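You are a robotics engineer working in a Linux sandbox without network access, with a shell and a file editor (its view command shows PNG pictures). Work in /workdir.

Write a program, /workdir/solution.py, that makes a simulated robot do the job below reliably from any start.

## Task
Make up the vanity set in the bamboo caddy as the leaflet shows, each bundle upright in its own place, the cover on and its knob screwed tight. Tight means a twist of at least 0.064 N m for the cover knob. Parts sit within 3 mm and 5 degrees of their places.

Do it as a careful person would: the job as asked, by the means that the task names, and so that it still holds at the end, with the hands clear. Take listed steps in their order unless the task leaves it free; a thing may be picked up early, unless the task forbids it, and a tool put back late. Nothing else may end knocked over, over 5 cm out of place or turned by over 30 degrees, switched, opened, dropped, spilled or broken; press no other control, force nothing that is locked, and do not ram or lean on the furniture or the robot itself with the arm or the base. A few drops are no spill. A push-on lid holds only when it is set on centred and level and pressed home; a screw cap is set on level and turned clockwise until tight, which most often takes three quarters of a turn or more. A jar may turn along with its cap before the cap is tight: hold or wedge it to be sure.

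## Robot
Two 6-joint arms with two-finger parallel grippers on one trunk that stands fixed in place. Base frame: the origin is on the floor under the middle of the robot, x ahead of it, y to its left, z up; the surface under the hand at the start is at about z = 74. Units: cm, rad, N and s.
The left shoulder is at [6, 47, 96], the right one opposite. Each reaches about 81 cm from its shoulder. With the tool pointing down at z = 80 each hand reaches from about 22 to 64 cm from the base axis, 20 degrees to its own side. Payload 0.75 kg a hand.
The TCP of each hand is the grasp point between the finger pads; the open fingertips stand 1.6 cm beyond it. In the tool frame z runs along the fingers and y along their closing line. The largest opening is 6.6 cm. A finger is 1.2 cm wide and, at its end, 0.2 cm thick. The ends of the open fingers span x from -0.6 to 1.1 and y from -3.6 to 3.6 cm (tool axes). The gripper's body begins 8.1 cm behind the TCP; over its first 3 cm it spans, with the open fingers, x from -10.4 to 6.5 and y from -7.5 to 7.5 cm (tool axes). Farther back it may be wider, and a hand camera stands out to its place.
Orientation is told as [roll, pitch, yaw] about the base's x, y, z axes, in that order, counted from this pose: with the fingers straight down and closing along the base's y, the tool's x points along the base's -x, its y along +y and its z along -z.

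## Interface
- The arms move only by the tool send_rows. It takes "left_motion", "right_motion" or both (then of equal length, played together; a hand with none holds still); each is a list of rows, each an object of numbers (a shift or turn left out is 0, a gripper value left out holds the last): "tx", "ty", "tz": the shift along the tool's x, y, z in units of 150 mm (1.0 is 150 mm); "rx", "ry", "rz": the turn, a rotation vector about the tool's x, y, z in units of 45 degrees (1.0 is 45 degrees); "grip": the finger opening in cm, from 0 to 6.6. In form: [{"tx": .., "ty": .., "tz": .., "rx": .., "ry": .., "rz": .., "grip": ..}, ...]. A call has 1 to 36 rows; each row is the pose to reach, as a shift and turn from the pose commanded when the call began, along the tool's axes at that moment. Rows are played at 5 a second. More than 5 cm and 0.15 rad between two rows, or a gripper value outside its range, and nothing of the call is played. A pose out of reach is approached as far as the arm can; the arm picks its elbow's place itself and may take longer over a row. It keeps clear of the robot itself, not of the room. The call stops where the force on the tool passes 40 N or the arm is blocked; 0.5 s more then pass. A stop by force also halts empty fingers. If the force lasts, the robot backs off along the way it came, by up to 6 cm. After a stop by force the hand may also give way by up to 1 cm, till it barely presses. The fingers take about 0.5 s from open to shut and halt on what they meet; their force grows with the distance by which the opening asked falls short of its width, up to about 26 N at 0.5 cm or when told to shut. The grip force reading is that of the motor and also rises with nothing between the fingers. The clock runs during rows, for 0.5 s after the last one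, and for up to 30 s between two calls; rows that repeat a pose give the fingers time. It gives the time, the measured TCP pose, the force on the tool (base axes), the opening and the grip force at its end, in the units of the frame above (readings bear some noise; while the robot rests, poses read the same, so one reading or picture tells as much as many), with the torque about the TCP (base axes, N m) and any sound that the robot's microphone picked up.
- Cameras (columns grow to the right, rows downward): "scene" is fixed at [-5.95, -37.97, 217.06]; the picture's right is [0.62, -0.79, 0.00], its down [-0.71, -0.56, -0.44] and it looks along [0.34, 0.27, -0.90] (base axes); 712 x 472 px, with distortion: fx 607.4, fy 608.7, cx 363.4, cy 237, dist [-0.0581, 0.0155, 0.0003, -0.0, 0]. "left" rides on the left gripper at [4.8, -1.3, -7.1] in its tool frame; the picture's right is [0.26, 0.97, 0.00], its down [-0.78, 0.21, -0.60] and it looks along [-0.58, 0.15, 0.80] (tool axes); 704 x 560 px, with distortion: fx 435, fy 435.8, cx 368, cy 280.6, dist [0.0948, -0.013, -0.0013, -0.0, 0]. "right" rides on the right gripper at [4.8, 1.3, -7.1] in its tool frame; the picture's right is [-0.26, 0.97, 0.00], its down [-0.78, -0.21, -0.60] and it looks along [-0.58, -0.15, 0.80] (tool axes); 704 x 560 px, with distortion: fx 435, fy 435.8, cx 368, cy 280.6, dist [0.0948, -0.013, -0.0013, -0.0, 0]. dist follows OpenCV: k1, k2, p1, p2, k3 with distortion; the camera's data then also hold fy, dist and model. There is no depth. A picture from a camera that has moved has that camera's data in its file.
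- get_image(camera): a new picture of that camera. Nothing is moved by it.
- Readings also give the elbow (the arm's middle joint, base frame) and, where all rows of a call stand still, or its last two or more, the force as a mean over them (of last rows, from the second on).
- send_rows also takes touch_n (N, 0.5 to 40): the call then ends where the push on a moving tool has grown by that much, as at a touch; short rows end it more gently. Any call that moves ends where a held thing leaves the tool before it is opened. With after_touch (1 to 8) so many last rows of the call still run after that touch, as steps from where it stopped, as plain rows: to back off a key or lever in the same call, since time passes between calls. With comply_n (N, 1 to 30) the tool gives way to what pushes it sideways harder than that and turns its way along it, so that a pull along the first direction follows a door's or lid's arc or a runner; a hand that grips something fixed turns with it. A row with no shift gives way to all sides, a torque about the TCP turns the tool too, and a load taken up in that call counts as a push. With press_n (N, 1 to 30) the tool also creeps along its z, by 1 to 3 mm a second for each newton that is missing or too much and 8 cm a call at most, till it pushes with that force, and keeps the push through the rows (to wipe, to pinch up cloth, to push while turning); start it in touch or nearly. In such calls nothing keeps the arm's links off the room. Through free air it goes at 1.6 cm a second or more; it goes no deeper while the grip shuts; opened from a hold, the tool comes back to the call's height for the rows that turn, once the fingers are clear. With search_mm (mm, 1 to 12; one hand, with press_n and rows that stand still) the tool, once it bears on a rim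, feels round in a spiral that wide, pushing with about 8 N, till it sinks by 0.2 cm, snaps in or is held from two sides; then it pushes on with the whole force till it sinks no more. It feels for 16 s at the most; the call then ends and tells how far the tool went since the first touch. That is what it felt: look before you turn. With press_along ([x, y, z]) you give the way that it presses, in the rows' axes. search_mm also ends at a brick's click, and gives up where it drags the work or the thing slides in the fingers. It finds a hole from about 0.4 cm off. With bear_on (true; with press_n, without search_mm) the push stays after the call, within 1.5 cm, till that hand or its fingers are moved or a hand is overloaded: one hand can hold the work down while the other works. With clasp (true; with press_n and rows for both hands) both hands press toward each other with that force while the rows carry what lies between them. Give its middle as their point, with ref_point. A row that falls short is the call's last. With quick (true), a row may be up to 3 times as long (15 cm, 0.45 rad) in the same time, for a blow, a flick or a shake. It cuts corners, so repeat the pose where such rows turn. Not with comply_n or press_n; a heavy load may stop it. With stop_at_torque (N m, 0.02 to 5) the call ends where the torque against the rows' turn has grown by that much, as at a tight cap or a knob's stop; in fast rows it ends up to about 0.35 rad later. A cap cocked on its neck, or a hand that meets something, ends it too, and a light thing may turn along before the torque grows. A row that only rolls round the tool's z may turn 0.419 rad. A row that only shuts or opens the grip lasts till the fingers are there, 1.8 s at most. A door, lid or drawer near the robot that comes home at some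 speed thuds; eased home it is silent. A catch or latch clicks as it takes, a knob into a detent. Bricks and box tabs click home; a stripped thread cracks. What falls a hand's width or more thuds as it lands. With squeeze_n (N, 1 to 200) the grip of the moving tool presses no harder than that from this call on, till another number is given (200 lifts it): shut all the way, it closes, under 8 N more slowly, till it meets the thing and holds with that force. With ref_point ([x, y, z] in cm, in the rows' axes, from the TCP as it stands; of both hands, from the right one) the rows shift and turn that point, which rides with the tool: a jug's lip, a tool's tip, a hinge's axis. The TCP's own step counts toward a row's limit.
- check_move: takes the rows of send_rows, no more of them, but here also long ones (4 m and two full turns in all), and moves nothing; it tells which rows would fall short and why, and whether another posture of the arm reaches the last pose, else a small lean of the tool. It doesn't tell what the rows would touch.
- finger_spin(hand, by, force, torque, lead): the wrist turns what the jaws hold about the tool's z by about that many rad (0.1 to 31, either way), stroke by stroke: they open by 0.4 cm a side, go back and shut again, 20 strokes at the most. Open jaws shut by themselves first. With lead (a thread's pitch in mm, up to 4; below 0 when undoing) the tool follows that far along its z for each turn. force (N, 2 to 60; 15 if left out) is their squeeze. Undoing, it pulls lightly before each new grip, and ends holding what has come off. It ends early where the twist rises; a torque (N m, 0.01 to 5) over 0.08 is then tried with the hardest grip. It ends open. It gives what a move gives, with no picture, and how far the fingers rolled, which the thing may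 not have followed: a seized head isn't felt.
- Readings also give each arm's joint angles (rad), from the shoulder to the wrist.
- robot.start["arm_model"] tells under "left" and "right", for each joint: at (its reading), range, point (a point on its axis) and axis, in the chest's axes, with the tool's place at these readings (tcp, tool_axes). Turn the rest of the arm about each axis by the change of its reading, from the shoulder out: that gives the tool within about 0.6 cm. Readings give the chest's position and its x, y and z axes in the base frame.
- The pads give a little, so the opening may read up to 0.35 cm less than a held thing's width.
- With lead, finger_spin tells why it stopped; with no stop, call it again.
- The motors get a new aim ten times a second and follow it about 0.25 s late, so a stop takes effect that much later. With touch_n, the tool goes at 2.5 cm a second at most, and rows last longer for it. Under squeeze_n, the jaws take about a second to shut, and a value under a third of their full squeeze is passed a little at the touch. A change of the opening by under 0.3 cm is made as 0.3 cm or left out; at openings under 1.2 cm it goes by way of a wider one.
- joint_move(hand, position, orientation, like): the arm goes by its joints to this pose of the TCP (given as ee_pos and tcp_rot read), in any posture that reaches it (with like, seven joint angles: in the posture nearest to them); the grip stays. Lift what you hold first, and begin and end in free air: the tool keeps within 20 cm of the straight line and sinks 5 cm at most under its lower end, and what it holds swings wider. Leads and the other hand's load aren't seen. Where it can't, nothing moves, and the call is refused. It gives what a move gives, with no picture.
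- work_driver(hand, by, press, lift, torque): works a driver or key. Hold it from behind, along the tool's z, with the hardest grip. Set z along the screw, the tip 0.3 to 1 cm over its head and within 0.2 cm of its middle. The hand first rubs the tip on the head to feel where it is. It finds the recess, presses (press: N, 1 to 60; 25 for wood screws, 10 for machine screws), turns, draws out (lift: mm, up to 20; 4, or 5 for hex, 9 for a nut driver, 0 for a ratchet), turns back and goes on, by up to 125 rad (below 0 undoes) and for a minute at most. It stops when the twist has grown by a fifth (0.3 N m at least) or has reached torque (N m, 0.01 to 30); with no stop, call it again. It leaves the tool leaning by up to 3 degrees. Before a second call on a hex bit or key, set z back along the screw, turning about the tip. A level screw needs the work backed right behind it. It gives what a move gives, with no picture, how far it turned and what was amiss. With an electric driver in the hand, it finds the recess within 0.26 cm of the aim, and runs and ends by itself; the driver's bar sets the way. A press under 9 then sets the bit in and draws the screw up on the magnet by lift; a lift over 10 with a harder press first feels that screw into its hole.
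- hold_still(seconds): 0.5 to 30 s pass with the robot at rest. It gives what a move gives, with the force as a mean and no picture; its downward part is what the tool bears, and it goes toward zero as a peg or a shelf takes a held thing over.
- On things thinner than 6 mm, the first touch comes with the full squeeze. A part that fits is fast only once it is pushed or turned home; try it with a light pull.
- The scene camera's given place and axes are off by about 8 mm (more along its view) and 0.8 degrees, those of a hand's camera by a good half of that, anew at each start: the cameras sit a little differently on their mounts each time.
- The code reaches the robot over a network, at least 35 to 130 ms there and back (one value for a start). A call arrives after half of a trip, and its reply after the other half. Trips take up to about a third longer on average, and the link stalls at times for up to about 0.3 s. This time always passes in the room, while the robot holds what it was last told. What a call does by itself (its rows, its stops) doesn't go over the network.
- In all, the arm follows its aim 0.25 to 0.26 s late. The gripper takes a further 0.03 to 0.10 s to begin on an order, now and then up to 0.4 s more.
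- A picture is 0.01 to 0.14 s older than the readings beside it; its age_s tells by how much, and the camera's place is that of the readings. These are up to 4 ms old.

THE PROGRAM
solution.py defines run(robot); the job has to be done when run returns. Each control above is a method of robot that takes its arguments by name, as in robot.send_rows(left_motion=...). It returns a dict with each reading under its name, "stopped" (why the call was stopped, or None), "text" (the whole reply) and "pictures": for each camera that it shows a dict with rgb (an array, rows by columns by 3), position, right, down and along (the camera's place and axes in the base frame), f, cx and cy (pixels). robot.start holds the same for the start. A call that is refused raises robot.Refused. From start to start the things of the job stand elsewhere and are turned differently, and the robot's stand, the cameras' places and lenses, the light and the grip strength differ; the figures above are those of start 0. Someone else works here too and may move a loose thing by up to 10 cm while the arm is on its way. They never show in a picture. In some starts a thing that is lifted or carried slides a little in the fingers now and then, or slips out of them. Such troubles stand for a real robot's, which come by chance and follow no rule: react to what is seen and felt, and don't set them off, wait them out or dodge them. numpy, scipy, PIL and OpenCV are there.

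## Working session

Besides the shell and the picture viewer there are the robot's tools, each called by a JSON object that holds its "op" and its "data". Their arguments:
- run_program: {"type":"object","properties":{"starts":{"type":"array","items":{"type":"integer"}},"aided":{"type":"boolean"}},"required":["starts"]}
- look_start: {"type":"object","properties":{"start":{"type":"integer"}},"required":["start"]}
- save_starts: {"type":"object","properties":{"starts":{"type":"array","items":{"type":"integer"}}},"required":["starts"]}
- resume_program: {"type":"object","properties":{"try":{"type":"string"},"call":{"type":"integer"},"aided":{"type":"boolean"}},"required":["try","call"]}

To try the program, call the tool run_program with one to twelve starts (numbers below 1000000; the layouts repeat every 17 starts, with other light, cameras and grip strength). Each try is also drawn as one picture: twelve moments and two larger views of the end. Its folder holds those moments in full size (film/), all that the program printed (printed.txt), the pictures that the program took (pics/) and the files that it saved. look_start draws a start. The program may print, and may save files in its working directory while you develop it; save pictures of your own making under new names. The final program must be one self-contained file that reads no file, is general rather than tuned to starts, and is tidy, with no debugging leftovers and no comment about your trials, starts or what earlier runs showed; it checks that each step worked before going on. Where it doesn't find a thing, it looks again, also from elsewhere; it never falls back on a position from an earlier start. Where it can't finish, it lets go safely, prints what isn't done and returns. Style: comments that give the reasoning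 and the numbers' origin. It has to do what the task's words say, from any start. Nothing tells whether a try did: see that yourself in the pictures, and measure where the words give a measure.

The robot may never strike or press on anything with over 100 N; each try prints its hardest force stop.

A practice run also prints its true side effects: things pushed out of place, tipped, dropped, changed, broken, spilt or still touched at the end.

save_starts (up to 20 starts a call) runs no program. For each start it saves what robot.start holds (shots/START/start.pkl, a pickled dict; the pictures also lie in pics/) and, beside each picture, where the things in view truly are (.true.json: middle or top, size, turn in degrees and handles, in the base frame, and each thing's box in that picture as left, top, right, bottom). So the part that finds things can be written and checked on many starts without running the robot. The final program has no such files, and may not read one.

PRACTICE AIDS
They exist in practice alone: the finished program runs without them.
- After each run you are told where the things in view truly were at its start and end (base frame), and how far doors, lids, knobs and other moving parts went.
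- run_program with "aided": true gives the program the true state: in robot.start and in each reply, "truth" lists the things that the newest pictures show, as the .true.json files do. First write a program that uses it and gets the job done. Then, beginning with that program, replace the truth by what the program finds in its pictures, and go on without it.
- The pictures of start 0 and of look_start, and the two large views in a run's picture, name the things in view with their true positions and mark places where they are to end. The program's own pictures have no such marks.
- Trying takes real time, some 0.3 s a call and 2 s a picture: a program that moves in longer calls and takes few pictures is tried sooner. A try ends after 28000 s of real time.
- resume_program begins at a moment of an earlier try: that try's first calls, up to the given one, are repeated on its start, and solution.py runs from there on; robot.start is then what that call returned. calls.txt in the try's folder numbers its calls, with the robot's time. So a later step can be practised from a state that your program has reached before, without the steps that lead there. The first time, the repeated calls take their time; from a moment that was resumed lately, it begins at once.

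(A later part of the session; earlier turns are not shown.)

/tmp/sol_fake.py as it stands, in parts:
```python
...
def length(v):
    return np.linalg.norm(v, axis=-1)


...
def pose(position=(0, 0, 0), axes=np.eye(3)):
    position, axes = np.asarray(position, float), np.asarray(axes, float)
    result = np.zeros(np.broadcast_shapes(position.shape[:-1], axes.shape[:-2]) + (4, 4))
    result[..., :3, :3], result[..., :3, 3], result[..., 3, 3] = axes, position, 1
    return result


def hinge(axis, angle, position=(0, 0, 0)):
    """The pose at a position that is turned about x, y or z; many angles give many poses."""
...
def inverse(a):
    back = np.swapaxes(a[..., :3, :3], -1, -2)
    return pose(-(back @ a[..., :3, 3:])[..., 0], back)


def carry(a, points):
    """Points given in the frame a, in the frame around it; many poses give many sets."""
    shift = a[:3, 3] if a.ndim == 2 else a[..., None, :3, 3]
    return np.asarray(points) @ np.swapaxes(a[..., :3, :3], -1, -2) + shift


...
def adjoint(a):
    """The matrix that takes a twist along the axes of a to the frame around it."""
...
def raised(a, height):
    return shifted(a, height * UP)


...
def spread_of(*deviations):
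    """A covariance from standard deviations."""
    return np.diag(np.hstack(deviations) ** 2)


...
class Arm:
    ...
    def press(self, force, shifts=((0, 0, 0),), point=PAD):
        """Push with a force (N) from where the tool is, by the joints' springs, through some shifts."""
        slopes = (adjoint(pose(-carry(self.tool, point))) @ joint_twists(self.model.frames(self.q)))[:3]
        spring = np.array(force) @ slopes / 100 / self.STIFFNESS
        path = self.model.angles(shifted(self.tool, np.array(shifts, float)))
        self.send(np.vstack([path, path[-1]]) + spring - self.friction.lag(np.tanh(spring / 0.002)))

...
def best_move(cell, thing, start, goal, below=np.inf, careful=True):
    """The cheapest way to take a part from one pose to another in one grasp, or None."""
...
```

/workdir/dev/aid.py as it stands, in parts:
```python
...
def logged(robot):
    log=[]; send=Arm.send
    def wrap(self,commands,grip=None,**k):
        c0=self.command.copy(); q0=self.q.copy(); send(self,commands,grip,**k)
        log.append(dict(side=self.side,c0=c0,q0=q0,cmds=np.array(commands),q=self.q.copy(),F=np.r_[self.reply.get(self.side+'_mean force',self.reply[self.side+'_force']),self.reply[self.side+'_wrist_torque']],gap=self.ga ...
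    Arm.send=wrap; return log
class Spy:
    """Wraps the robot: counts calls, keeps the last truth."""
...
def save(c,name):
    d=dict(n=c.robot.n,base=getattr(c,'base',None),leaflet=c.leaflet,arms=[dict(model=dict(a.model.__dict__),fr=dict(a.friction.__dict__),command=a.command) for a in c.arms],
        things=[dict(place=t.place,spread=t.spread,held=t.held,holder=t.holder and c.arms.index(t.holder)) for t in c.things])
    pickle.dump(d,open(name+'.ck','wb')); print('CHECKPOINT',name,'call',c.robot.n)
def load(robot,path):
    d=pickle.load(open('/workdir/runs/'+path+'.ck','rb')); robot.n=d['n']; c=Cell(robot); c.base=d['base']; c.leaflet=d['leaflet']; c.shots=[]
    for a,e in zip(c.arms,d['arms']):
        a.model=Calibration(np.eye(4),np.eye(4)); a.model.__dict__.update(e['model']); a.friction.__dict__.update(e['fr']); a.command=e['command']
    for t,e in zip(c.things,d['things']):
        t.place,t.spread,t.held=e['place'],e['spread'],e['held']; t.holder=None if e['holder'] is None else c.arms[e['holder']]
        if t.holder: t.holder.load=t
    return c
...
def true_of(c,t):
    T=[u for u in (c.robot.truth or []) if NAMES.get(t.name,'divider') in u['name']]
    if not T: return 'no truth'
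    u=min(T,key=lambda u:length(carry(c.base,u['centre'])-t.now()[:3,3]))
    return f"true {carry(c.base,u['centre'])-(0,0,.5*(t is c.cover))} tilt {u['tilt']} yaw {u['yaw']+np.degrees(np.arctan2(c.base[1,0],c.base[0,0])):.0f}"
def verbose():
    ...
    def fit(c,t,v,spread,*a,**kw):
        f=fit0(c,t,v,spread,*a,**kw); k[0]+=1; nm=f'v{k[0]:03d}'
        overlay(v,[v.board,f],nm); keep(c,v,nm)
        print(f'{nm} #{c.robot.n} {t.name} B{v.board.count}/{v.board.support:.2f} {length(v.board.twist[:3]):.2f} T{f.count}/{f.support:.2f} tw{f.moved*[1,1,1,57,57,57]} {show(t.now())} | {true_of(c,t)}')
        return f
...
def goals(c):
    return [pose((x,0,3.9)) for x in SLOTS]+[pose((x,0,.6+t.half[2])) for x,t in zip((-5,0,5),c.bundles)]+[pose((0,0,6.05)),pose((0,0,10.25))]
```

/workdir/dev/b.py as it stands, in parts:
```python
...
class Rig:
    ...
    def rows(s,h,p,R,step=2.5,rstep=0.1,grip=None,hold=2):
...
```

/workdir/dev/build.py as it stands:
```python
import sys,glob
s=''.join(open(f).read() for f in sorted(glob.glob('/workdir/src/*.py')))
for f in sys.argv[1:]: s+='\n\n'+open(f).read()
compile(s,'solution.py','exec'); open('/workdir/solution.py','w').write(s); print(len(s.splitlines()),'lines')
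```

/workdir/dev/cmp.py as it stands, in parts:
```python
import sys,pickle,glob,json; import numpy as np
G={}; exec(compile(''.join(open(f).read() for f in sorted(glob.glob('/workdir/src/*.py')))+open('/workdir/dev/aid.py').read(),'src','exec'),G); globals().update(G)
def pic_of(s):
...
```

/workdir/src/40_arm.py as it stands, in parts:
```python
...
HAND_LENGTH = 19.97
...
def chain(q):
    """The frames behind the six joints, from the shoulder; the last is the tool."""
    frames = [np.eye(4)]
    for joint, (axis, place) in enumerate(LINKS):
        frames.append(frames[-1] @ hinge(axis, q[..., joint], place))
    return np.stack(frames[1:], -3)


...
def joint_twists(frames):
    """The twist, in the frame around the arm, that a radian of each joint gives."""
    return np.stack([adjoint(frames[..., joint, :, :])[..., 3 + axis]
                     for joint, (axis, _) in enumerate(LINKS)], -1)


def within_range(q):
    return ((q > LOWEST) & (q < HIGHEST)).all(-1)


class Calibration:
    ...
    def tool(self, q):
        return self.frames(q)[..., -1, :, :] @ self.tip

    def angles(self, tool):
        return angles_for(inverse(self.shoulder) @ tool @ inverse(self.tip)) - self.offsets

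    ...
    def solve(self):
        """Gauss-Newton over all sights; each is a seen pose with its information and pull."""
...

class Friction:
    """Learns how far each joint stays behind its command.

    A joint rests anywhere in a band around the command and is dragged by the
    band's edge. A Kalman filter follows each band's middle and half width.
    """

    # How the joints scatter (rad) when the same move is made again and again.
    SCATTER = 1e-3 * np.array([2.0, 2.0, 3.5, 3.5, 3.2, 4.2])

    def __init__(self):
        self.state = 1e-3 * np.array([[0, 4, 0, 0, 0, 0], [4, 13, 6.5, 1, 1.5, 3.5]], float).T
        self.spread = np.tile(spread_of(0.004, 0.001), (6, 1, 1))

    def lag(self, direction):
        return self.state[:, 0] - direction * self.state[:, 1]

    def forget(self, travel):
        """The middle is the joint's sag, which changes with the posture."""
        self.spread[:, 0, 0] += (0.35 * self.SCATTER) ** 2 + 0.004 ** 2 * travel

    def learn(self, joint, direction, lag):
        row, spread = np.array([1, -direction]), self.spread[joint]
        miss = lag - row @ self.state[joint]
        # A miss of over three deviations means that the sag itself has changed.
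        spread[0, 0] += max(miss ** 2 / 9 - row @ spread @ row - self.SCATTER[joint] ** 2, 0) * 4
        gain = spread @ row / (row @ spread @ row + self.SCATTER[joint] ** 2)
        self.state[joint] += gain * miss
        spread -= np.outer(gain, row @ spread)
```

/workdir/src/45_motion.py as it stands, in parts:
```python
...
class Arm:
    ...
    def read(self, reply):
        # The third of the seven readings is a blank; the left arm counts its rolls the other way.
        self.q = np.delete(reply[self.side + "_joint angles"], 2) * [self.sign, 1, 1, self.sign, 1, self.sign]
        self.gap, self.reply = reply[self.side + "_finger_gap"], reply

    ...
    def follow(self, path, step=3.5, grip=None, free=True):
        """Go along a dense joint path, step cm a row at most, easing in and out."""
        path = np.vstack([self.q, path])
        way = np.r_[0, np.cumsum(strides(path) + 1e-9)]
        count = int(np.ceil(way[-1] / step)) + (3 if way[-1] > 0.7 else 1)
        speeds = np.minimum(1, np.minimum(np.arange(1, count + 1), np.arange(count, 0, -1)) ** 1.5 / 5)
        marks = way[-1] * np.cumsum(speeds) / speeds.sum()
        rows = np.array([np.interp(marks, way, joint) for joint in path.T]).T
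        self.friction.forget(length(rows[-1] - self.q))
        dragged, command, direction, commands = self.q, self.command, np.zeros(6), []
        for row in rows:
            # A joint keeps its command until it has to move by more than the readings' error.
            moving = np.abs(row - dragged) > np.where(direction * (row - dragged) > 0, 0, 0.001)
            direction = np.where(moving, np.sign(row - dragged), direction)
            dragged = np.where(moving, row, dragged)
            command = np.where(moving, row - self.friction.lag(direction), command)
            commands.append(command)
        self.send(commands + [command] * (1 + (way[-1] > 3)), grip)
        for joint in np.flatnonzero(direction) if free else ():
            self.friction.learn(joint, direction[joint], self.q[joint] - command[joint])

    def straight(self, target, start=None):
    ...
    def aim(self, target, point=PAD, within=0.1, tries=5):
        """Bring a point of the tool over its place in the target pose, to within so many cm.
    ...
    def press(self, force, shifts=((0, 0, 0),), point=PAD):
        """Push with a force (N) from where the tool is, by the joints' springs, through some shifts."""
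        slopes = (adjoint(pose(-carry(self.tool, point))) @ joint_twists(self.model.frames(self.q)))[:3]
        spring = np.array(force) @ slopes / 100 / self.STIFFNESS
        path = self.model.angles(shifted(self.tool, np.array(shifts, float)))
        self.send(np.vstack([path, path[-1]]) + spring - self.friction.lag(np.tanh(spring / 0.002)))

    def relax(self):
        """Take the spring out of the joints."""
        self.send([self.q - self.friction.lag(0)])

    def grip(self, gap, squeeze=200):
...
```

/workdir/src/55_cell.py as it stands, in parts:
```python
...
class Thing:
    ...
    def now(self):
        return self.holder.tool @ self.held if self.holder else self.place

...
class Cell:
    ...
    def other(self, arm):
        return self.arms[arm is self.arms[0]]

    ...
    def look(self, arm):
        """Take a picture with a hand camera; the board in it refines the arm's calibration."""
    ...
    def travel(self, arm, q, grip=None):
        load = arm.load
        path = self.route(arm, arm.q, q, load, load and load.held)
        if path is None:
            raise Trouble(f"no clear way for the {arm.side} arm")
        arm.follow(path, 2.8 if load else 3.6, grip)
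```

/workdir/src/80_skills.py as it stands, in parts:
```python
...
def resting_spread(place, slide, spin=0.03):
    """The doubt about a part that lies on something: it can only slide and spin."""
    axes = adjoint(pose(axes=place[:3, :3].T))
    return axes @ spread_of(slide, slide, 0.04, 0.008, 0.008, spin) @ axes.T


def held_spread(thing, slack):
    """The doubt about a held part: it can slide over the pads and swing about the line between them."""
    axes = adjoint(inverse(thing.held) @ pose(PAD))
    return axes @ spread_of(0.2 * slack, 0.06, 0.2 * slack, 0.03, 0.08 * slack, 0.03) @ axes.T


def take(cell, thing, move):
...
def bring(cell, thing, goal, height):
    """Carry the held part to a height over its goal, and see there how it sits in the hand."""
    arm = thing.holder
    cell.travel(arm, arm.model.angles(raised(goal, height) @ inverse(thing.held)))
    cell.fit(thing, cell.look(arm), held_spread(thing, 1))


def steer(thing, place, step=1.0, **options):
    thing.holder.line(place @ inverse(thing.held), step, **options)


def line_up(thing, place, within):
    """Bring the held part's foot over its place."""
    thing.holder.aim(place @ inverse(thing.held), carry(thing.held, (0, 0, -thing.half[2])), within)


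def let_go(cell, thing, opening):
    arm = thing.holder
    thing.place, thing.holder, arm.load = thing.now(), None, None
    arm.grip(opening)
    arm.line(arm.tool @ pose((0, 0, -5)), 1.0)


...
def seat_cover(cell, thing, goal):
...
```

```bash
cd /workdir && python3 - <<'EOF'
p='src/40_arm.py'; s=open(p).read()
a=s.index('class Friction:')
s=s[:a]+'''def tool_slopes(q, point=(0, 0, 0)):
    """How a point of the tool shifts and turns, in the shoulder's axes, for a radian of each joint."""
    frames = chain(q)
    return adjoint(pose(-carry(frames[-1], point))) @ joint_twists(frames)


class Friction:
    """Learns, by a Kalman filter, how far each joint stays behind its command.

    A joint rests anywhere in a band around the command and is dragged by the
    band's edge. The state holds each band's half width, its middle, its sag
    for each cm of the hand's lever, and a twist by which the whole aim is off.
    """

    # The same move, made again and again, scatters by this much at the tool (cm, rad) and in each joint.
    TOOL_SCATTER, JOINT_SCATTER = spread_of([0.07] * 3, [0.0025] * 3), spread_of([0.0017] * 6)

    def __init__(self):
        self.state = 1e-3 * np.r_[4, 13, 6.5, 1.5, 1.3, 4, np.zeros(6), 0, 0.2, 0.07, 0, 0.3, 0, np.zeros(6)]
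        self.spread = spread_of([0.001] * 6, [0.004] * 6, [0.0001] * 6, [0.15] * 3, [0.005] * 3)

    @staticmethod
    def slopes(q, direction):
        lever = -tool_slopes(q, (0, 0, -HAND_LENGTH / 2))[2]
        return np.hstack([-np.eye(6) * direction, np.eye(6), np.diag(lever), np.linalg.inv(tool_slopes(q))])

    def lag(self, q, direction):
        return self.slopes(q, direction) @ self.state

    def learn(self, q, direction, lag, travel):
        self.spread[6:12, 6:12] += 0.0005 ** 2 * (0.1 + 4 * travel) * np.eye(6)
        moved = direction != 0
        slopes = self.slopes(q, direction)[moved]
        miss = lag[moved] - slopes @ self.state
        doubt = (slopes @ self.spread @ slopes.T + self.JOINT_SCATTER[moved][:, moved]
                 + slopes[:, 18:] @ self.TOOL_SCATTER @ slopes[:, 18:].T)
        doubt *= max(1, miss @ np.linalg.solve(doubt, miss) / 20)  # a touch, not friction
        gain = np.linalg.solve(doubt, slopes @ self.spread).T
        self.state = self.state + gain @ miss
        self.spread = self.spread - gain @ slopes @ self.spread
'''
open(p,'w').write(s)
p='src/45_motion.py'; s=open(p).read()
s=s.replace("        self.friction.forget(length(rows[-1] - self.q))\n","")
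s=s.replace("row - self.friction.lag(direction), command)","row - self.friction.lag(row, direction), command)")
s=s.replace('''        for joint in np.flatnonzero(direction) if free else ():
            self.friction.learn(joint, direction[joint], self.q[joint] - command[joint])
''','''        if free and direction.any():
            self.friction.learn(self.q, direction, self.q - command, length(self.q - path[0]))
''')
s=s.replace("self.friction.lag(np.tanh(spring / 0.002))","self.friction.lag(self.q, np.tanh(spring / 0.002))").replace("self.friction.lag(0)","self.friction.lag(self.q, 0)")
open(p,'w').write(s)
p='dev/aid.py'; s=open(p).read()
s=s.replace("a.friction.__dict__.update(e['fr']);","a.friction.__dict__.update(e['fr'] if e['fr']['state'].ndim==1 else {});")
open(p,'w').write(s)
EOF
cat > dev/e4.py <<'EOF'
def run(robot):
    robot=Spy(robot); c=load(robot,'010_start3/on'); verbose(); log=logged(Spy); t=c.knob; arm=t.holder
    try:
        tool0=arm.tool.copy(); held=t.held.copy(); K=pose((0,0,t.now()[2,3])); rel=inverse(pose(t.now()[:3,3]))@tool0
        A=np.radians(np.arange(-180,181,5)); ok=within_range(arm.model.angles(K@hinge(Z,A)@rel)); print(''.join('#' if o else '.' for o in ok))
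        i=36; lo=hi=i
        while lo>0 and ok[lo-1]: lo-=1
        while hi<72 and ok[hi+1]: hi+=1
        lo,hi=A[lo]+.15,A[hi]-.15; print(lo,hi); a0=0
        arm.load=None; t.place=K; t.holder=None; z=K[2,3]
        def arc(a,b,z): return arm.model.angles(pose((0,0,z))@hinge(Z,np.linspace(a,b,30))@rel)
        for k in range(22):
            arm.follow(arc(a0,lo,z-.1),4.0,free=False)
            z=(arm.tool@inverse(rel))[2,3]; Jt=adjoint(pose(-K[:3,3]))@joint_twists(arm.model.frames(arm.q))
            tau=(arm.command-arm.q+arm.friction.lag(arm.q,0))*arm.STIFFNESS; w=np.linalg.solve(Jt.T,tau)
            c.look(arm); print('stroke',k,'z %.2f'%z,'wrench',w*[100,100,100,1,1,1],true_of(c,t),'|',true_of(c,c.cover))
            arm.relax(); arm.grip(3.6); arm.follow(arc(lo,hi,z),4.4); arm.aim(pose((0,0,z))@hinge(Z,hi)@rel,within=.15); arm.grip(0,8); a0=hi
            save(c,f's{k}')
    finally: pickle.dump(c.shots,open('shots.pkl','wb')); pickle.dump(log,open('log.pkl','wb'))
EOF
python3 dev/build.py dev/aid.py dev/e4.py
```

```text
1470 lines
```

{"op": "resume_program", "data": {"try": "010_start3", "call": 220, "aided": true}}

```text
start 3: the program ran to its end; ended at 732 s after 137 calls; force stops 0; side effects: none; picture: runs/011_start3/film.png
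truly, at the start (base frame, cm): divider middle [49.2, -13.7, 78.5], turned -87.0 degrees; divider middle [49.6, -19.7, 78.5], turned -87.0 degrees; pink swab bundle middle [30.6, 12.2, 78.6], turned 175.0 degrees; blue banded pad stack middle [57.4, 17.7, 78.3], turned 51.0 degrees; black swab bundle middle [46.4, 17.7, 78.6], turned -122.0 degrees; clear cover middle [53.9, 1.6, 78.3], turned -87.0 degrees; cover knob middle [31.9, -15.0, 76.2], turned 95.0 degrees; bamboo caddy middle [43.4, 1.0, 76.9], turned -87.0 degrees; vanity set kitting board middle [44.4, 1.0, 75.2], turned -87.0 degrees
truly, at the end (base frame, cm): divider middle [43.3, 3.5, 78.8], turned -87.0 degrees; divider middle [43.6, -1.5, 78.8], turned -87.0 degrees; pink swab bundle middle [43.5, 6.7, 79.5], turned 71.0 degrees; blue banded pad stack middle [43.2, 1.2, 78.9], turned -20.0 degrees; black swab bundle middle [43.7, -3.9, 79.2], turned 88.0 degrees; clear cover middle [54.4, 1.4, 78.3], turned -89.0 degrees; cover knob middle [44.7, 4.6, 83.4], turned 117.0 degrees; bamboo caddy middle [43.4, 1.1, 76.9], turned -87.0 degrees; vanity set kitting board middle [44.4, 1.0, 75.2], turned -87.0 degrees; vanity set leaflet middle [76.2, 1.3, 87.3], turned -75.0 degrees
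[  5  10 -29  -7  20  11] F[-5. -5. -1.] M[ 0.06 -0.02 -0.09] gap 3.61 gf 0.0 [ 0.08  0.09 10.27]
     #339 r n3 lag[  4  14 -38  -1  25  10] F[-6. -5. -0.] M[ 0.04 -0.03  0.01] gap 0.00 gf 14.6 [-0.01  0.1  10.34]
CHECKPOINT s18 call 339
     #340 r n24 lag[ -5  19 -48   6  35 -19] F[-4. -6. -0.] M[ 0.   -0.02  0.07] gap 0.00 gf 15.4 [-0.02  0.04 10.18]
stroke 19 z 9.81 wrench [ 38.22 -28.11  -9.24   6.41   7.68   2.9 ] true [-3.53  1.49  8.5 ] tilt 21 yaw 204 | true [ 0.18 11.01  2.9 ] tilt 0 yaw -2
     #342 r n1 lag[  1  22 -49   1  36  -7] F[-3. -3.  0.] M[ 0.04 -0.02 -0.06] gap 0.00 gf 14.6 [-0.07  0.06 10.68]
     #343 r n3 lag[  1  22 -49   2  29 -11] F[2. 1. 1.] M[-0.05  0.02 -0.04] gap 3.61 gf 0.0 [-0.2   0.12 10.7 ]
     #344 r n23 lag[  4  14 -42  -2  34  13] F[-6. -4. -0.] M[-0.01 -0.03 -0.06] gap 3.61 gf 0.0 [ 0.05  0.02 10.33]
     #345 r n3 lag[  4  18 -35  -1  21  10] F[-0. -1. -0.] M[ 0.01 -0.02 -0.05] gap 0.00 gf 14.6 [0.   0.07 9.9 ]
CHECKPOINT s19 call 345
     #346 r n24 lag[ -6   6 -23   5  21 -17] F[-3. -6.  0.] M[ 0.02 -0.01  0.03] gap 0.00 gf 15.2 [ 0.05 -0.   10.09]
stroke 20 z 9.72 wrench [-40.29  28.27   0.56  -5.42  -7.77  -3.15] true [-3.53  1.49  8.5 ] tilt 21 yaw 204 | true [ 0.18 11.01  2.9 ] tilt 0 yaw -2
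     #348 r n1 lag[  0  22 -35   5  23  -6] F[ 1.  2. -0.] M[-0.02  0.01 -0.01] gap 0.00 gf 14.7 [-0.03 -0.04 10.07]
     #349 r n3 lag[  0  22 -37   3  29  -6] F[-3. -4. -0.] M[0.03 0.   0.03] gap 3.61 gf 0.1 [ 0.06 -0.04 10.13]
     #350 r n23 lag[  4   6 -21  -4  16   9] F[-5. -6.  1.] M[-0.02 -0.05 -0.08] gap 3.61 gf 0.1 [ 0.07  0.08 10.04]
     #351 r n3 lag[  3  17 -42  -2  30   9] F[-6. -6.  1.] M[ 0.02 -0.05  0.05] gap 0.00 gf 0.2 [ 0.02  0.13 10.03]
CHECKPOINT s20 call 351
     #352 r n24 lag[ -6   8 -25   7  15 -17] F[-4. -7. -1.] M[ 0.03 -0.03  0.06] gap 0.00 gf 0.1 [-0.05  0.01  9.91]
stroke 21 z 9.54 wrench [-34.5   24.01   0.64  -4.63  -6.73  -2.75] true [-3.53  1.49  8.5 ] tilt 21 yaw 204 | true [ 0.18 11.01  2.9 ] tilt 0 yaw -2
     #354 r n1 lag[  0  21 -31   4  21  -7] F[ 1.  0. -1.] M[ 0.   -0.01 -0.05] gap 0.00 gf 0.0 [-0.08 -0.04  9.89]
     #355 r n3 lag[  0  21 -31   1  21  -7] F[-2. -2. -0.] M[ 0.04  0.02 -0.02] gap 3.61 gf 0.0 [-0.05  0.01  9.91]
     #356 r n23 lag[  4  11 -33  -5  28  11] F[-6. -4.  0.] M[ 0.   -0.06 -0.08] gap 3.61 gf 0.0 [0.1  0.02 9.88]
     #357 r n3 lag[  4  15 -29  -1  24   7] F[-4. -4. -0.] M[ 0.   -0.07 -0.05] gap 0.07 gf 0.2 [ 0.08 -0.06  9.54]
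CHECKPOINT s21 call 357
```

```bash
cd /workdir && cut -c1-220 runs/011_start3/printed.txt | head -14; sed -n '168,174p;218,223p' runs/011_start3/calls.txt; sed -n '168,174p;218,223p' runs/010_start3/calls.txt
```

```text
.......................############################......................
-0.9844640137963142 1.0717304763960307
     #221 r n14 lag[ -4   0  -7   5   6 -13] F[-3. -4.  0.] M[0.05 0.01 0.04] gap 2.65 gf 9.2 [-0.18  0.06 11.28]
stroke 0 z 10.92 wrench [ 5.57 -4.6  -7.1   1.59  1.21  0.36] true [-0.2   0.01 10.9 ] tilt 1 yaw 215 | true [ 0.18 11.01  2.9 ] tilt 0 yaw -2
     #223 r n1 lag[  0  19 -33   0  25   0] F[-3. -4.  0.] M[ 0.04  0.02 -0.01] gap 2.65 gf 9.3 [-0.28  0.19 11.94]
     #224 r n3 lag[  0  19 -45   4  33  -7] F[-4. -5. -1.] M[ 0.05 -0.02 -0.01] gap 3.66 gf 0.1 [-0.39  0.19 12.29]
     #225 r n23 lag[  5   9 -24  -4  17  12] F[-6. -5. -1.] M[-0.01 -0.03 -0.08] gap 3.66 gf 0.0 [-0.13  0.15 11.69]
     #226 r n3 lag[  5  40 -40  -6  22  16] F[ 5.  5. -0.] M[-0.07  0.04 -0.03] gap 3.66 gf 0.2 [ 0.02  0.01 11.12]
     #227 r n3 lag[  3  39 -36   1  22   5] F[ 4.  4. -1.] M[ 0.02  0.05 -0.04] gap 0.00 gf 9.6 [ 0.05 -0.04 11.09]
CHECKPOINT s0 call 227
     #228 r n24 lag[ -4   9 -25   8  17 -17] F[-4. -6.  0.] M[-0.04 -0.07  0.09] gap 0.00 gf 9.7 [-0.11 -0.07 11.24]
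stroke 1 z 10.87 wrench [-27.98  19.39  -0.33  -3.85  -5.75  -2.28] true [-0.38  0.32  8.8 ] tilt 0 yaw 215 | true [ 0.18 11.01  2.9 ] tilt 0 yaw -2
     #230 r n1 lag[  0  23 -34   3  23  -4] F[-3. -4. -2.] M[ 0.06 -0.06 -0.02] gap 0.00 gf 9.7 [-0.16 -0.08 11.41]
     #231 r n3 lag[  0  23 -35   3  16  -4] F[2. 3. 0.] M[-0.01  0.04 -0.09] gap 3.61 gf 0.0 [-0.3   0.01 11.46]
168 299.8 s send_rows
169 302.4 s send_rows
170 302.4 s get_image
171 305.3 s send_rows
172 305.4 s get_image
173 307.8 s send_rows
174 307.8 s get_image
218 374.9 s get_image
219 376.0 s send_rows
220 376.1 s get_image
221 379.6 s send_rows
222 379.6 s get_image
223 380.5 s send_rows
168 299.8 s send_rows
169 302.4 s send_rows
170 302.4 s get_image
171 305.3 s send_rows
172 305.4 s get_image
173 307.8 s send_rows
174 307.8 s get_image
218 375.7 s get_image
219 376.9 s send_rows
220 377.0 s get_image
```

View /workdir/runs/011_start3/film.png

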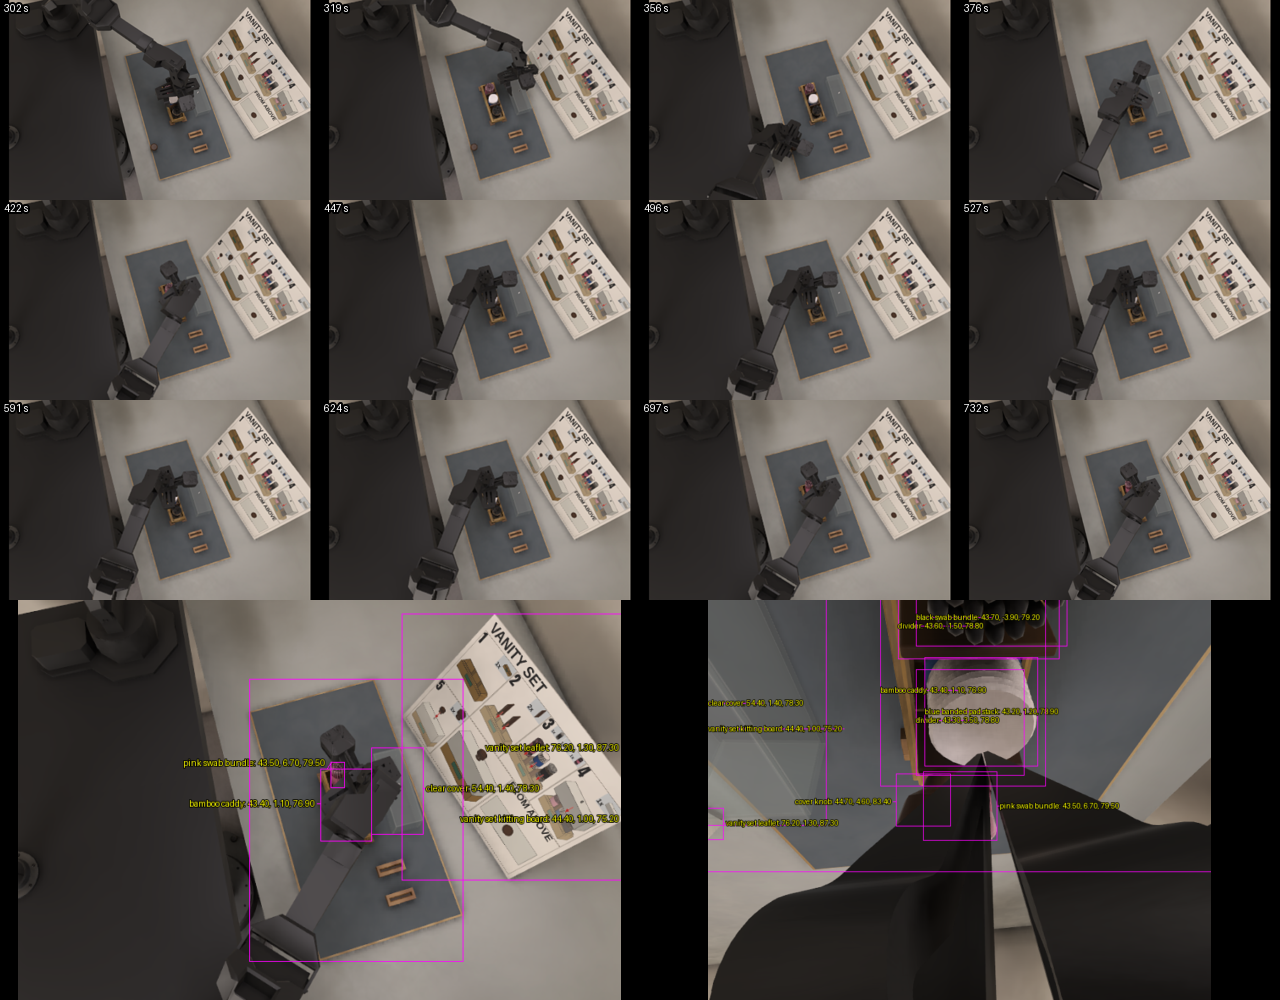

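```bash
cd /workdir && cat > dev/e4.py <<'EOF'
def run(robot):
    robot=Spy(robot); c=load(robot,'009_start3/done4'); verbose(); log=logged(Spy); c.cover.place=raised(c.cover.place,-.1)
    try:
        G=goals(c)
        for k in (5,6):
            t=c.things[k]; g=G[k]
            m=best_move(c,t,t.place,g); print(t.name,m.arm.side,m.cost,m.grasp.tool[:3,2:].T)
            o=c.other(m.arm)
            if length(o.q-o.park)>.2: c.travel(o,o.park)
            take(c,t,m); save(c,f'took{k}')
            if k==6: break
            seat_cover(c,t,m.goal); let_go(c,t,m.grasp.opening); c.fit(t,c.look(m.arm),resting_spread(t.place,.2)); t.place=g; save(c,f'done{k}')
        arm=m.arm; g=m.goal
        bring(c,t,g,2.2); line_up(t,raised(g,1.4),.07); c.fit(t,c.look(arm),held_spread(t,.4)); line_up(t,raised(g,1.3),.07); save(c,'over')
        steer(t,raised(g,.3),.3,free=False); arm.press((0,0,-3)); c.fit(t,c.look(arm),held_spread(t,.4)); save(c,'on')
        K=pose((0,0,t.now()[2,3])); rel=inverse(pose(t.now()[:3,3]))@arm.tool
        A=np.radians(np.arange(-180,181,5)); Q=arm.model.angles(K@hinge(Z,A)@rel); ok=within_range(Q)&(Q[:,2]>.7); print(''.join('#' if o else '.' for o in ok))
        i=36; lo=hi=i
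        while lo>0 and ok[lo-1]: lo-=1
        while hi<72 and ok[hi+1]: hi+=1
        lo,hi=A[lo],A[hi]; print(lo,hi); a0=0
        arm.load=None; t.place=K; t.holder=None; z=K[2,3]
        def arc(a,b,z): return arm.model.angles(pose((0,0,z))@hinge(Z,np.linspace(a,b,30))@rel)
        for k in range(22):
            arm.follow(arc(a0,lo,z-.1),4.0,free=False)
            z=(arm.tool@inverse(rel))[2,3]
            c.look(arm); print('stroke',k,'z %.2f'%z,true_of(c,t),'|',true_of(c,c.cover))
            arm.relax(); arm.grip(3.6); arm.follow(arc(lo,hi,z),4.4); arm.aim(pose((0,0,z))@hinge(Z,hi)@rel,within=.15); arm.grip(0,8); a0=hi
            save(c,f's{k}')
            if arm.gap<2: break
    finally: pickle.dump(c.shots,open('shots.pkl','wb')); pickle.dump(log,open('log.pkl','wb'))
EOF
python3 dev/build.py dev/aid.py dev/e4.py
```

```text
1482 lines
```

{"op": "resume_program", "data": {"try": "009_start3", "call": 170, "aided": true}}

```text
start 3: the program ran to its end; ended at 687 s after 200 calls; force stops 0; side effects: vanity knob is still touched; picture: runs/012_start3/film.png
truly, at the start (base frame, cm): divider middle [49.2, -13.7, 78.5], turned -87.0 degrees; divider middle [49.6, -19.7, 78.5], turned -87.0 degrees; pink swab bundle middle [30.6, 12.2, 78.6], turned 175.0 degrees; blue banded pad stack middle [57.4, 17.7, 78.3], turned 51.0 degrees; black swab bundle middle [46.4, 17.7, 78.6], turned -122.0 degrees; clear cover middle [53.9, 1.6, 78.3], turned -87.0 degrees; cover knob middle [31.9, -15.0, 76.2], turned 95.0 degrees; bamboo caddy middle [43.4, 1.0, 76.9], turned -87.0 degrees; vanity set kitting board middle [44.4, 1.0, 75.2], turned -87.0 degrees
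truly, at the end (base frame, cm): divider middle [43.3, 3.5, 78.8], turned -87.0 degrees; divider middle [43.6, -1.5, 78.8], turned -87.0 degrees; pink swab bundle middle [43.1, 5.8, 79.2], turned 61.0 degrees; blue banded pad stack middle [43.5, 1.1, 78.9], turned -12.0 degrees; black swab bundle middle [43.6, -3.9, 79.2], turned 88.0 degrees; clear cover middle [43.5, 1.0, 81.5], turned -87.0 degrees; cover knob middle [43.5, 1.0, 85.2], turned -51.0 degrees; bamboo caddy middle [43.4, 1.0, 76.9], turned -87.0 degrees; vanity set kitting board middle [44.4, 1.1, 75.2], turned -87.0 degrees; vanity set leaflet middle [76.2, 1.3, 87.3], turned -75.0 degrees
  -3  13   9] F[-5. -5. -0.] M[-0.01 -0.04 -0.06] gap 2.69 gf 5.9 [-0.04  0.09 10.88]
CHECKPOINT s18 call 349
     #350 r n21 lag[ -5  -1  -2   4   5 -11] F[-5. -6.  1.] M[0.08 0.05 0.09] gap 2.67 gf 7.4 [ 0.01  0.03 10.82]
stroke 19 z 9.94 true [ 0.   0.  10.4] tilt 0 yaw 223 | true [0.  0.  6.1] tilt 0 yaw 0
     #352 r n1 lag[ 1 10 -6 -3  8  1] F[-2. -3.  1.] M[0.16 0.03 0.02] gap 2.67 gf 7.6 [ 0.05  0.01 10.81]
     #353 r n3 lag[ 1 10 -6  0  9  1] F[-2. -2. -1.] M[ 0.03 -0.03 -0.01] gap 3.56 gf 0.0 [ 0.03 -0.05 10.79]
     #354 r n19 lag[  3   5 -16  -4  16  10] F[-4. -5.  0.] M[ 0.01 -0.05 -0.05] gap 3.56 gf 0.1 [-0.01  0.11 10.86]
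     #355 r n3 lag[  3   5 -14   0  13   2] F[-3. -2. -0.] M[ 0.02 -0.07 -0.07] gap 2.69 gf 6.9 [-0.07  0.08 10.83]
     #356 r n2 lag[  3   5 -14   0  13   2] F[-3. -3.  0.] M[ 0.01 -0.04 -0.05] gap 2.69 gf 7.0 [-0.07  0.08 10.83]
CHECKPOINT s19 call 356
     #357 r n21 lag[ -4   5 -15   1  15 -11] F[-4. -7. -0.] M[ 0.05 -0.08  0.04] gap 2.69 gf 6.5 [-0.04  0.05 10.7 ]
stroke 20 z 9.82 true [ 0.   0.  10.4] tilt 0 yaw 130 | true [0.  0.  6.1] tilt 0 yaw 0
     #359 r n1 lag[  0  10 -12   1  16   1] F[-4. -6. -1.] M[ 0.03 -0.07  0.01] gap 2.69 gf 6.8 [-0.01 -0.02 10.82]
     #360 r n3 lag[  0  10 -10   1   5   1] F[ 1.  2. -0.] M[-0.02  0.05 -0.06] gap 3.59 gf 0.1 [-0.16  0.07 10.79]
     #361 r n19 lag[  5   3 -11  -4  14  11] F[-5. -4. -1.] M[ 0.01 -0.05 -0.04] gap 3.59 gf 0.0 [-0.04  0.01 10.71]
     #362 r n3 lag[  5   5 -15  -3  16  11] F[-3. -3. -1.] M[-0.01  0.06 -0.01] gap 2.71 gf 6.1 [-0.08  0.02 10.72]
     #363 r n2 lag[  5   5 -15  -3  16  11] F[-3. -3.  1.] M[0.  0.1 0. ] gap 2.71 gf 6.2 [-0.08  0.02 10.72]
CHECKPOINT s20 call 363
     #364 r n21 lag[-4 -4  0  1  5 -4] F[-3. -6.  1.] M[-0.04 -0.03  0.11] gap 2.71 gf 7.8 [-0.01  0.   10.63]
stroke 21 z 9.76 true [ 0.   0.  10.3] tilt 0 yaw 36 | true [0.  0.  6.1] tilt 0 yaw 0
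     #366 r n1 lag[  0  11 -11  -1  16   1] F[-3. -5. -1.] M[ 0.1  -0.07  0.02] gap 2.71 gf 7.8 [ 0.07 -0.06 10.67]
     #367 r n3 lag[  0  11 -11  -1   9   1] F[1. 1. 1.] M[-0.03  0.07 -0.07] gap 3.61 gf 0.0 [-0.06  0.02 10.7 ]
     #368 r n19 lag[  6   2 -10  -8  15  14] F[-5. -5.  0.] M[ 0.04 -0.03 -0.05] gap 3.61 gf 0.0 [-0.03 -0.07 10.59]
     #369 r n3 lag[  4   2 -11  -1   9   7] F[2. 3. 6.] M[-0.09  0.09 -0.01] gap 2.71 gf 7.3 [-0.14  0.05 10.68]
     #370 r n2 lag[  4   2 -10  -1   8   7] F[3. 3. 7.] M[-0.1   0.06 -0.05] gap 2.71 gf 7.4 [-0.14  0.05 10.65]
CHECKPOINT s21 call 370
```

```bash
cd /workdir && grep -B1 -E '^stroke' runs/012_start3/printed.txt | grep -v '^--' | paste - - | sed 's/  */ /g' | cut -c1-200;  grep -E '^v0|^\.\.|^-0' runs/012_start3/printed.txt | cut -c1-200; sed -n '2,32p' runs/012_start3/printed.txt | grep '^   ' | cut -c1-170
```

```text
 #216 r n13 lag[ -6 4 -19 0 17 -9] F[-4. -7. 1.] M[-0.02 0.08 0.05] gap 2.65 gf 8.7 [-0.08 0.14 11.73]	stroke 0 z 10.85 true [-0.09 0.11 10.9 ] tilt 0 yaw 225 | true [-0.09 0.11 6.1 ] tilt 0 yaw 0
 #223 r n21 lag[ -5 -2 1 2 3 -10] F[-4. -6. 0.] M[0.09 0.03 0.07] gap 2.67 gf 6.8 [-0.05 0.02 11.52]	stroke 1 z 10.64 true [-0.1 0.01 10.9 ] tilt 0 yaw 131 | true [-0.1 0.01 6.1 ] tilt 0 yaw 0
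 #230 r n21 lag[-6 -5 5 4 1 -8] F[-4. -6. 0.] M[0.07 0.02 0.1 ] gap 2.71 gf 6.1 [ 0.04 0.03 11.38]	stroke 2 z 10.50 true [-0.01 -0.1 10.9 ] tilt 0 yaw 36 | true [0. 0. 6.1] tilt 0 yaw 0
 #237 r n21 lag[ -8 -1 -6 4 5 -11] F[1. 0. 1.] M[-0.13 0.04 0. ] gap 2.71 gf 6.8 [ 0. 0.2 11.37]	stroke 3 z 10.50 true [ 0. 0. 10.8] tilt 0 yaw -58 | true [-0.1 0.01 6.1 ] tilt 0 yaw 0
 #244 r n21 lag[ -5 7 -25 4 23 -15] F[-5. -7. 0.] M[0.1 0. 0.09] gap 2.71 gf 7.2 [-0.08 0.09 11.42]	stroke 4 z 10.54 true [-0.09 0.11 10.8 ] tilt 0 yaw 207 | true [-0.09 0.11 6.1 ] tilt 0 yaw 0
 #251 r n21 lag[ -4 -3 -6 0 5 -10] F[-1. -2. 0.] M[-0.17 0. 0.07] gap 2.69 gf 7.3 [-0.06 0.14 11.47]	stroke 5 z 10.59 true [ 0. 0. 10.8] tilt 0 yaw 112 | true [0. 0. 6.1] tilt 0 yaw 0
 #258 r n21 lag[-3 -4 -1 1 5 -4] F[-1. -3. -0.] M[-0.05 0.1 0.05] gap 2.67 gf 7.0 [-0.07 -0.01 11.46]	stroke 6 z 10.58 true [ 0. 0. 10.7] tilt 0 yaw 16 | true [0.01 0.1 6.1 ] tilt 0 yaw 0
 #265 r n21 lag[-3 -2 -3 1 5 -6] F[-4. -7. 0.] M[0.07 0.04 0.05] gap 2.69 gf 6.0 [-0.08 0.01 11.4 ]	stroke 7 z 10.52 true [-0.09 0.11 10.7 ] tilt 0 yaw -78 | true [-0.09 0.11 6.1 ] tilt 0 yaw 0
 #272 r n21 lag[-3 1 -6 -2 10 -6] F[-1. -4. 0.] M[0.01 0.02 0.02] gap 2.69 gf 7.5 [-0.01 0.01 11.34]	stroke 8 z 10.46 true [ 0.01 0.1 10.7 ] tilt 0 yaw 188 | true [0.01 0.1 6.1 ] tilt 0 yaw 0
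 #279 r n21 lag[ -5 2 -13 1 14 -6] F[-2. -1. -1.] M[-0.06 0.07 0.03] gap 2.71 gf 6.6 [-0. 0.06 11.35]	stroke 9 z 10.48 true [ 0. 0. 10.7] tilt 0 yaw 94 | true [0. 0. 6.1] tilt 0 yaw 0
 #286 r n21 lag[ -5 1 -13 4 17 -12] F[-5. -7. 0.] M[0.13 0.03 0.09] gap 2.71 gf 7.2 [ 0.01 -0.01 11.36]	stroke 10 z 10.48 true [ 0. 0. 10.6] tilt 0 yaw -1 | true [0. 0. 6.1] tilt 0 yaw 0
 #293 r n21 lag[ -6 -6 4 5 3 -13] F[-4. -6. 0.] M[ 0.12 -0.04 0.06] gap 2.69 gf 7.0 [-0.01 -0.02 11.34]	stroke 11 z 10.46 true [ 0. 0. 10.6] tilt 0 yaw 263 | true [0. 0. 6.1] tilt 0 yaw 0
 #300 r n21 lag[ -6 -4 -1 5 5 -12] F[-4. -6. -1.] M[ 0.17 -0.04 0.06] gap 2.67 gf 6.8 [-0.03 0.02 11.32]	stroke 12 z 10.44 true [ 0. 0. 10.6] tilt 0 yaw 168 | true [0. 0. 6.1] tilt 0 yaw 0
 #307 r n21 lag[ -6 0 -7 0 11 -11] F[-3. -6. 0.] M[ 0.09 -0.02 0.04] gap 2.67 gf 7.6 [ 0.06 0.07 11.21]	stroke 13 z 10.34 true [-0.01 -0.1 10.6 ] tilt 0 yaw 74 | true [0. 0. 6.1] tilt 0 yaw 0
 #314 r n21 lag[-6 -4 0 3 5 -9] F[-4. -6. -0.] M[ 0.1 -0.01 0.06] gap 2.67 gf 7.1 [ 0.05 0.01 11.17]	stroke 14 z 10.29 true [ 0.09 -0.11 10.5 ] tilt 0 yaw -20 | true [ 0.09 -0.11 6.1 ] tilt 0 yaw 0
 #322 r n21 lag[ -4 -6 0 -1 3 -12] F[-4. -7. 0.] M[ 0.04 -0.01 0.05] gap 2.71 gf 7.2 [ 0.01 0.09 11.19]	stroke 15 z 10.32 true [ 0. 0. 10.5] tilt 0 yaw 246 | true [0. 0. 6.1] tilt 0 yaw 0
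 #329 r n21 lag[ -5 1 -12 2 14 -7] F[-3. -6. 0.] M[0.14 0. 0.09] gap 2.71 gf 7.2 [-0.01 0.08 11.18]	stroke 16 z 10.31 true [ 0. 0. 10.5] tilt 0 yaw 151 | true [0. 0. 6.1] tilt 0 yaw 0
 #336 r n21 lag[ -4 1 -10 1 13 -12] F[-3. -6. 0.] M[0.12 0.02 0.04] gap 2.71 gf 7.3 [ 0.03 0.09 11.13]	stroke 17 z 10.25 true [ 0. 0. 10.4] tilt 0 yaw 55 | true [0. 0. 6.1] tilt 0 yaw 0
 #343 r n21 lag[ -6 -7 7 1 -2 -10] F[-4. -7. 0.] M[0.05 0.02 0.09] gap 2.67 gf 7.2 [ 0.1 0.16 10.98]	stroke 18 z 10.10 true [-0.01 -0.1 10.4 ] tilt 0 yaw -44 | true [-0.01 -0.1 6.1 ] tilt 0 yaw 0
 #350 r n21 lag[ -5 -1 -2 4 5 -11] F[-5. -6. 1.] M[0.08 0.05 0.09] gap 2.67 gf 7.4 [ 0.01 0.03 10.82]	stroke 19 z 9.94 true [ 0. 0. 10.4] tilt 0 yaw 223 | true [0. 0. 6.1] tilt 0 yaw 0
 #357 r n21 lag[ -4 5 -15 1 15 -11] F[-4. -7. -0.] M[ 0.05 -0.08 0.04] gap 2.69 gf 6.5 [-0.04 0.05 10.7 ]	stroke 20 z 9.82 true [ 0. 0. 10.4] tilt 0 yaw 130 | true [0. 0. 6.1] tilt 0 yaw 0
 #364 r n21 lag[-4 -4 0 1 5 -4] F[-3. -6. 1.] M[-0.04 -0.03 0.11] gap 2.71 gf 7.8 [-0.01 0. 10.63]	stroke 21 z 9.76 true [ 0. 0. 10.3] tilt 0 yaw 36 | true [0. 0. 6.1] tilt 0 yaw 0
v001 #172 cover B500/0.88 0.10 T127/0.80 tw[ 0.02  0.09  0.    0.01  0.08 -0.01] [-0.07 10.43  2.9 ] tilt(-0.1,0.0) yaw -0.0 | true [-0.05 10.52  2.9 ] tilt 0 yaw 0
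v002 #174 cover B500/0.85 0.07 T134/0.75 tw[ 0.01 -0.02  0.02 -0.07  0.03 -0.04] [-0.08 10.44  2.92] tilt(-0.1,-0.1) yaw -0.1 | true [-0.05 10.52  2.9 ] tilt 0 yaw 0
v003 #181 cover B500/0.74 0.06 T125/0.79 tw[ 0.12 -0.04  0.09 -1.02  0.21  0.03] [-0.28 10.28  5.73] tilt(-0.1,-1.1) yaw -0.4 | true [-0.05 10.42  5.7 ] tilt 0 yaw 0
v004 #183 cover B500/0.87 0.07 T116/0.64 tw[-0.07 -0.01 -0.38  0.48 -0.02 -0.08] [-0.03 -0.22 11.86] tilt(0.3,0.5) yaw 0.1 | true [ 0.19 -0.11 11.9 ] tilt 1 yaw 0
v005 #186 cover B419/0.71 0.06 T118/0.78 tw[ 0.02  0.   -0.02 -0.35  0.11  0.01] [ 0.1  -0.01  7.76] tilt(-0.2,-0.5) yaw -0.1 | true [0.3  0.08 7.8 ] tilt 0 yaw 0
v006 #194 cover B296/0.68 0.08 T123/0.92 tw[-0.03  0.    0.01  0.28  1.13  0.29] [-0.23  0.1   6.14] tilt(-0.2,0.0) yaw -0.2 | true [0.01 0.1  6.1 ] tilt 1 yaw 0
v007 #198 cover B500/0.77 0.01 T126/0.97 tw[ 0.03 -0.03 -0.01 -0.04  0.05  0.42] [-0.22  0.02  6.18] tilt(-0.1,0.0) yaw -0.1 | true [0.01 0.1  6.1 ] tilt 0 yaw 0
v008 #201 knob B270/0.76 0.05 T227/0.84 tw[ 0.09  0.02 -0.01 -0.1  -0.01 -0.9 ] [ 15.33 -12.4    1.29] tilt(0.1,-0.1) yaw 46.1 | true [ 15.38 -12.32   1.3 ] tilt 0 yaw 182
v009 #203 knob B195/0.89 0.09 T197/0.80 tw[-0.   -0.   -0.    0.04  0.06 -0.48] [ 15.32 -12.4    1.29] tilt(0.0,-0.1) yaw 45.6 | true [ 15.38 -12.32   1.3 ] tilt 0 yaw 182
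v010 #208 knob B164/0.82 0.02 T187/0.65 tw[ 0.09 -0.08  0.03  0.12 -0.74  0.27] [ 15.06 -12.15   4.47] tilt(0.8,0.6) yaw 45.4 | true [ 15.09 -12.11   4.5 ] tilt 0 yaw 182
v011 #210 knob B244/0.42 0.09 T183/0.67 tw[-0.04 -0.01 -0.58 -0.18  2.62  0.  ] [ 0.01  0.   11.74] tilt(1.5,-1.5) yaw -44.9 | true [ 0.   0.  11.7] tilt 3 yaw -90
v012 #212 knob B309/0.48 0.08 T184/0.62 tw[-0.01  0.   -0.01 -0.03  0.21 -0.23] [-0.02 -0.02 11.51] tilt(0.2,-0.0) yaw -45.2 | true [ 0.   0.  11.5] tilt 1 yaw -90
v013 #215 knob B319/0.49 0.04 T178/0.61 tw[ 0.01  0.    0.06  0.05 -0.71  0.01] [-0.04  0.02 10.84] tilt(-0.2,0.3) yaw -45.2 | true [ 0.01  0.1  10.9 ] tilt 0 yaw -90
...........................####################..........................
-0.7853981633974483 0.8726646259971648
     #171 l n11 lag[ -2 -13  -1   3   3  -5] F[-1.  0.  1.] M[ 0.   -0.01  0.04] gap 6.55 gf 0.0 [-3.91 10.66 10.89]
     #173 l n8 lag[  8   4 -11   1  14  -3] F[-6.  4.  1.] M[ 0.05 -0.03 -0.08] gap 6.55 gf 0.1 [-2.27 10.56  7.45]
     #175 l n9 lag[  7  18 -38   2  26  -5] F[-4.  4.  1.] M[-0.03 -0.03 -0.03] gap 6.55 gf 0.0 [ 0.1  10.58  3.69]
     #176 l n3 lag[  7  48 -49   6  27 -15] F[ 7. -6. -1.] M[0.   0.04 0.03] gap 6.55 gf 0.0 [-0.05 10.43  3.4 ]
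     #177 l n3 lag[  7  38 -33   4  16  -9] F[ 8. -6. -3.] M[ 0.02  0.02 -0.03] gap 6.55 gf 0.0 [-0.04 10.49  3.79]
     #178 l n3 lag[  7  31 -16   3   9  -4] F[ 1. -0.  1.] M[-0.01 -0.06 -0.02] gap 5.75 gf 14.6 [-0.15 10.38  3.68]
     #179 l n2 lag[  7  31 -16   3   9  -4] F[1. 1. 1.] M[-0.01 -0.04 -0.03] gap 5.75 gf 14.5 [-0.15 10.38  3.68]
     #180 l n7 lag[  5  40 -20   2  16   2] F[ 3. -3. -3.] M[-0.02 -0.03 -0.06] gap 5.75 gf 14.5 [-0.15 10.24  5.65] tilt(0.1,-0.0) yaw -0.4
     #182 l n14 lag[ 4 -6 -2  7  4 -4] F[ 1. -0. -0.] M[-0.01  0.03 -0.03] gap 5.75 gf 15.0 [-0.1  -0.23 12.23] tilt(0.3,0.1) yaw 0.2
     #184 l n3 lag[ -3   0 -15  10  12 -15] F[ 0. -0.  0.] M[0.01 0.05 0.  ] gap 5.75 gf 14.8 [-0.01 -0.02 11.59] tilt(0.3,0.1) yaw 0.2
     #185 l n10 lag[ -3   0 -15   6   8  -9] F[ 2. -1.  0.] M[0.08 0.04 0.01] gap 5.75 gf 15.2 [ 0.13 -0.02  7.78] tilt(-0.0,-0.1) yaw -0.1
     #187 l n3 lag[-5  1 -4  8  9 -8] F[-4.  3. -1.] M[-0.02 -0.03  0.03] gap 5.75 gf 14.8 [ 0.12 -0.09  7.45] tilt(0.1,-0.1) yaw -0.3
     #188 l n3 lag[-6 24 -8  3  4 -6] F[ 4. -4. -3.] M[0.03 0.03 0.01] gap 5.75 gf 14.2 [ 0.1  -0.14  7.56] tilt(-0.2,-0.1) yaw -0.1
     #189 l n3 lag[-6 -3  4  4  8 -2] F[-3.  3. -1.] M[-0.03 -0.04 -0.03] gap 5.75 gf 14.7 [-0.03 -0.24  7.38] tilt(0.2,0.2) yaw -0.2
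     #190 l n3 lag[ -7   1  -4   8  10 -11] F[-3.  2.  0.] M[ 0.05  0.07 -0.03] gap 5.75 gf 14.9 [ 0.13 -0.08  7.45] tilt(0.0,-0.0) yaw -0.1
     #191 l n3 lag[-3 22 -3  3  1 -3] F[ 5. -3. -3.] M[ 0.03  0.05 -0.03] gap 5.75 gf 14.8 [-0.11  0.01  7.46] tilt(-0.1,-0.2) yaw 0.0
     #192 l n8 lag[ 0 -5 -3  5 14 -5] F[-3.  3.  2.] M[0.16 0.05 0.07] gap 5.75 gf 15.2 [-0.18  0.09  6.18] tilt(0.1,0.1) yaw -0.1
     #193 l n3 lag[  0 -12 -24  -8   9 -10] F[-4.  3.  7.] M[-0.2  -0.14  0.33] gap 5.75 gf 15.1 [-0.27  0.12  6.12] tilt(0.9,-0.3) yaw -0.5
     #195 l n1 lag[-1 12 -8  7 13 -5] F[ 0.  0. -2.] M[0.09 0.07 0.04] gap 5.75 gf 14.7 [-0.18 -0.01  6.19] tilt(-0.1,0.1) yaw -0.5
     #196 l n3 lag[-1 12 -8  9  6 -9] F[ 1. -2.  0.] M[ 0.02 -0.05 -0.02] gap 6.60 gf 0.0 [-0.03  0.15  7.38]
     #197 l n10 lag[ -4  23 -16   2  10  -5] F[ 3. -4. -1.] M[-0.07 -0.02 -0.01] gap 6.60 gf 0.0 [-2.33  0.25 12.11]
```

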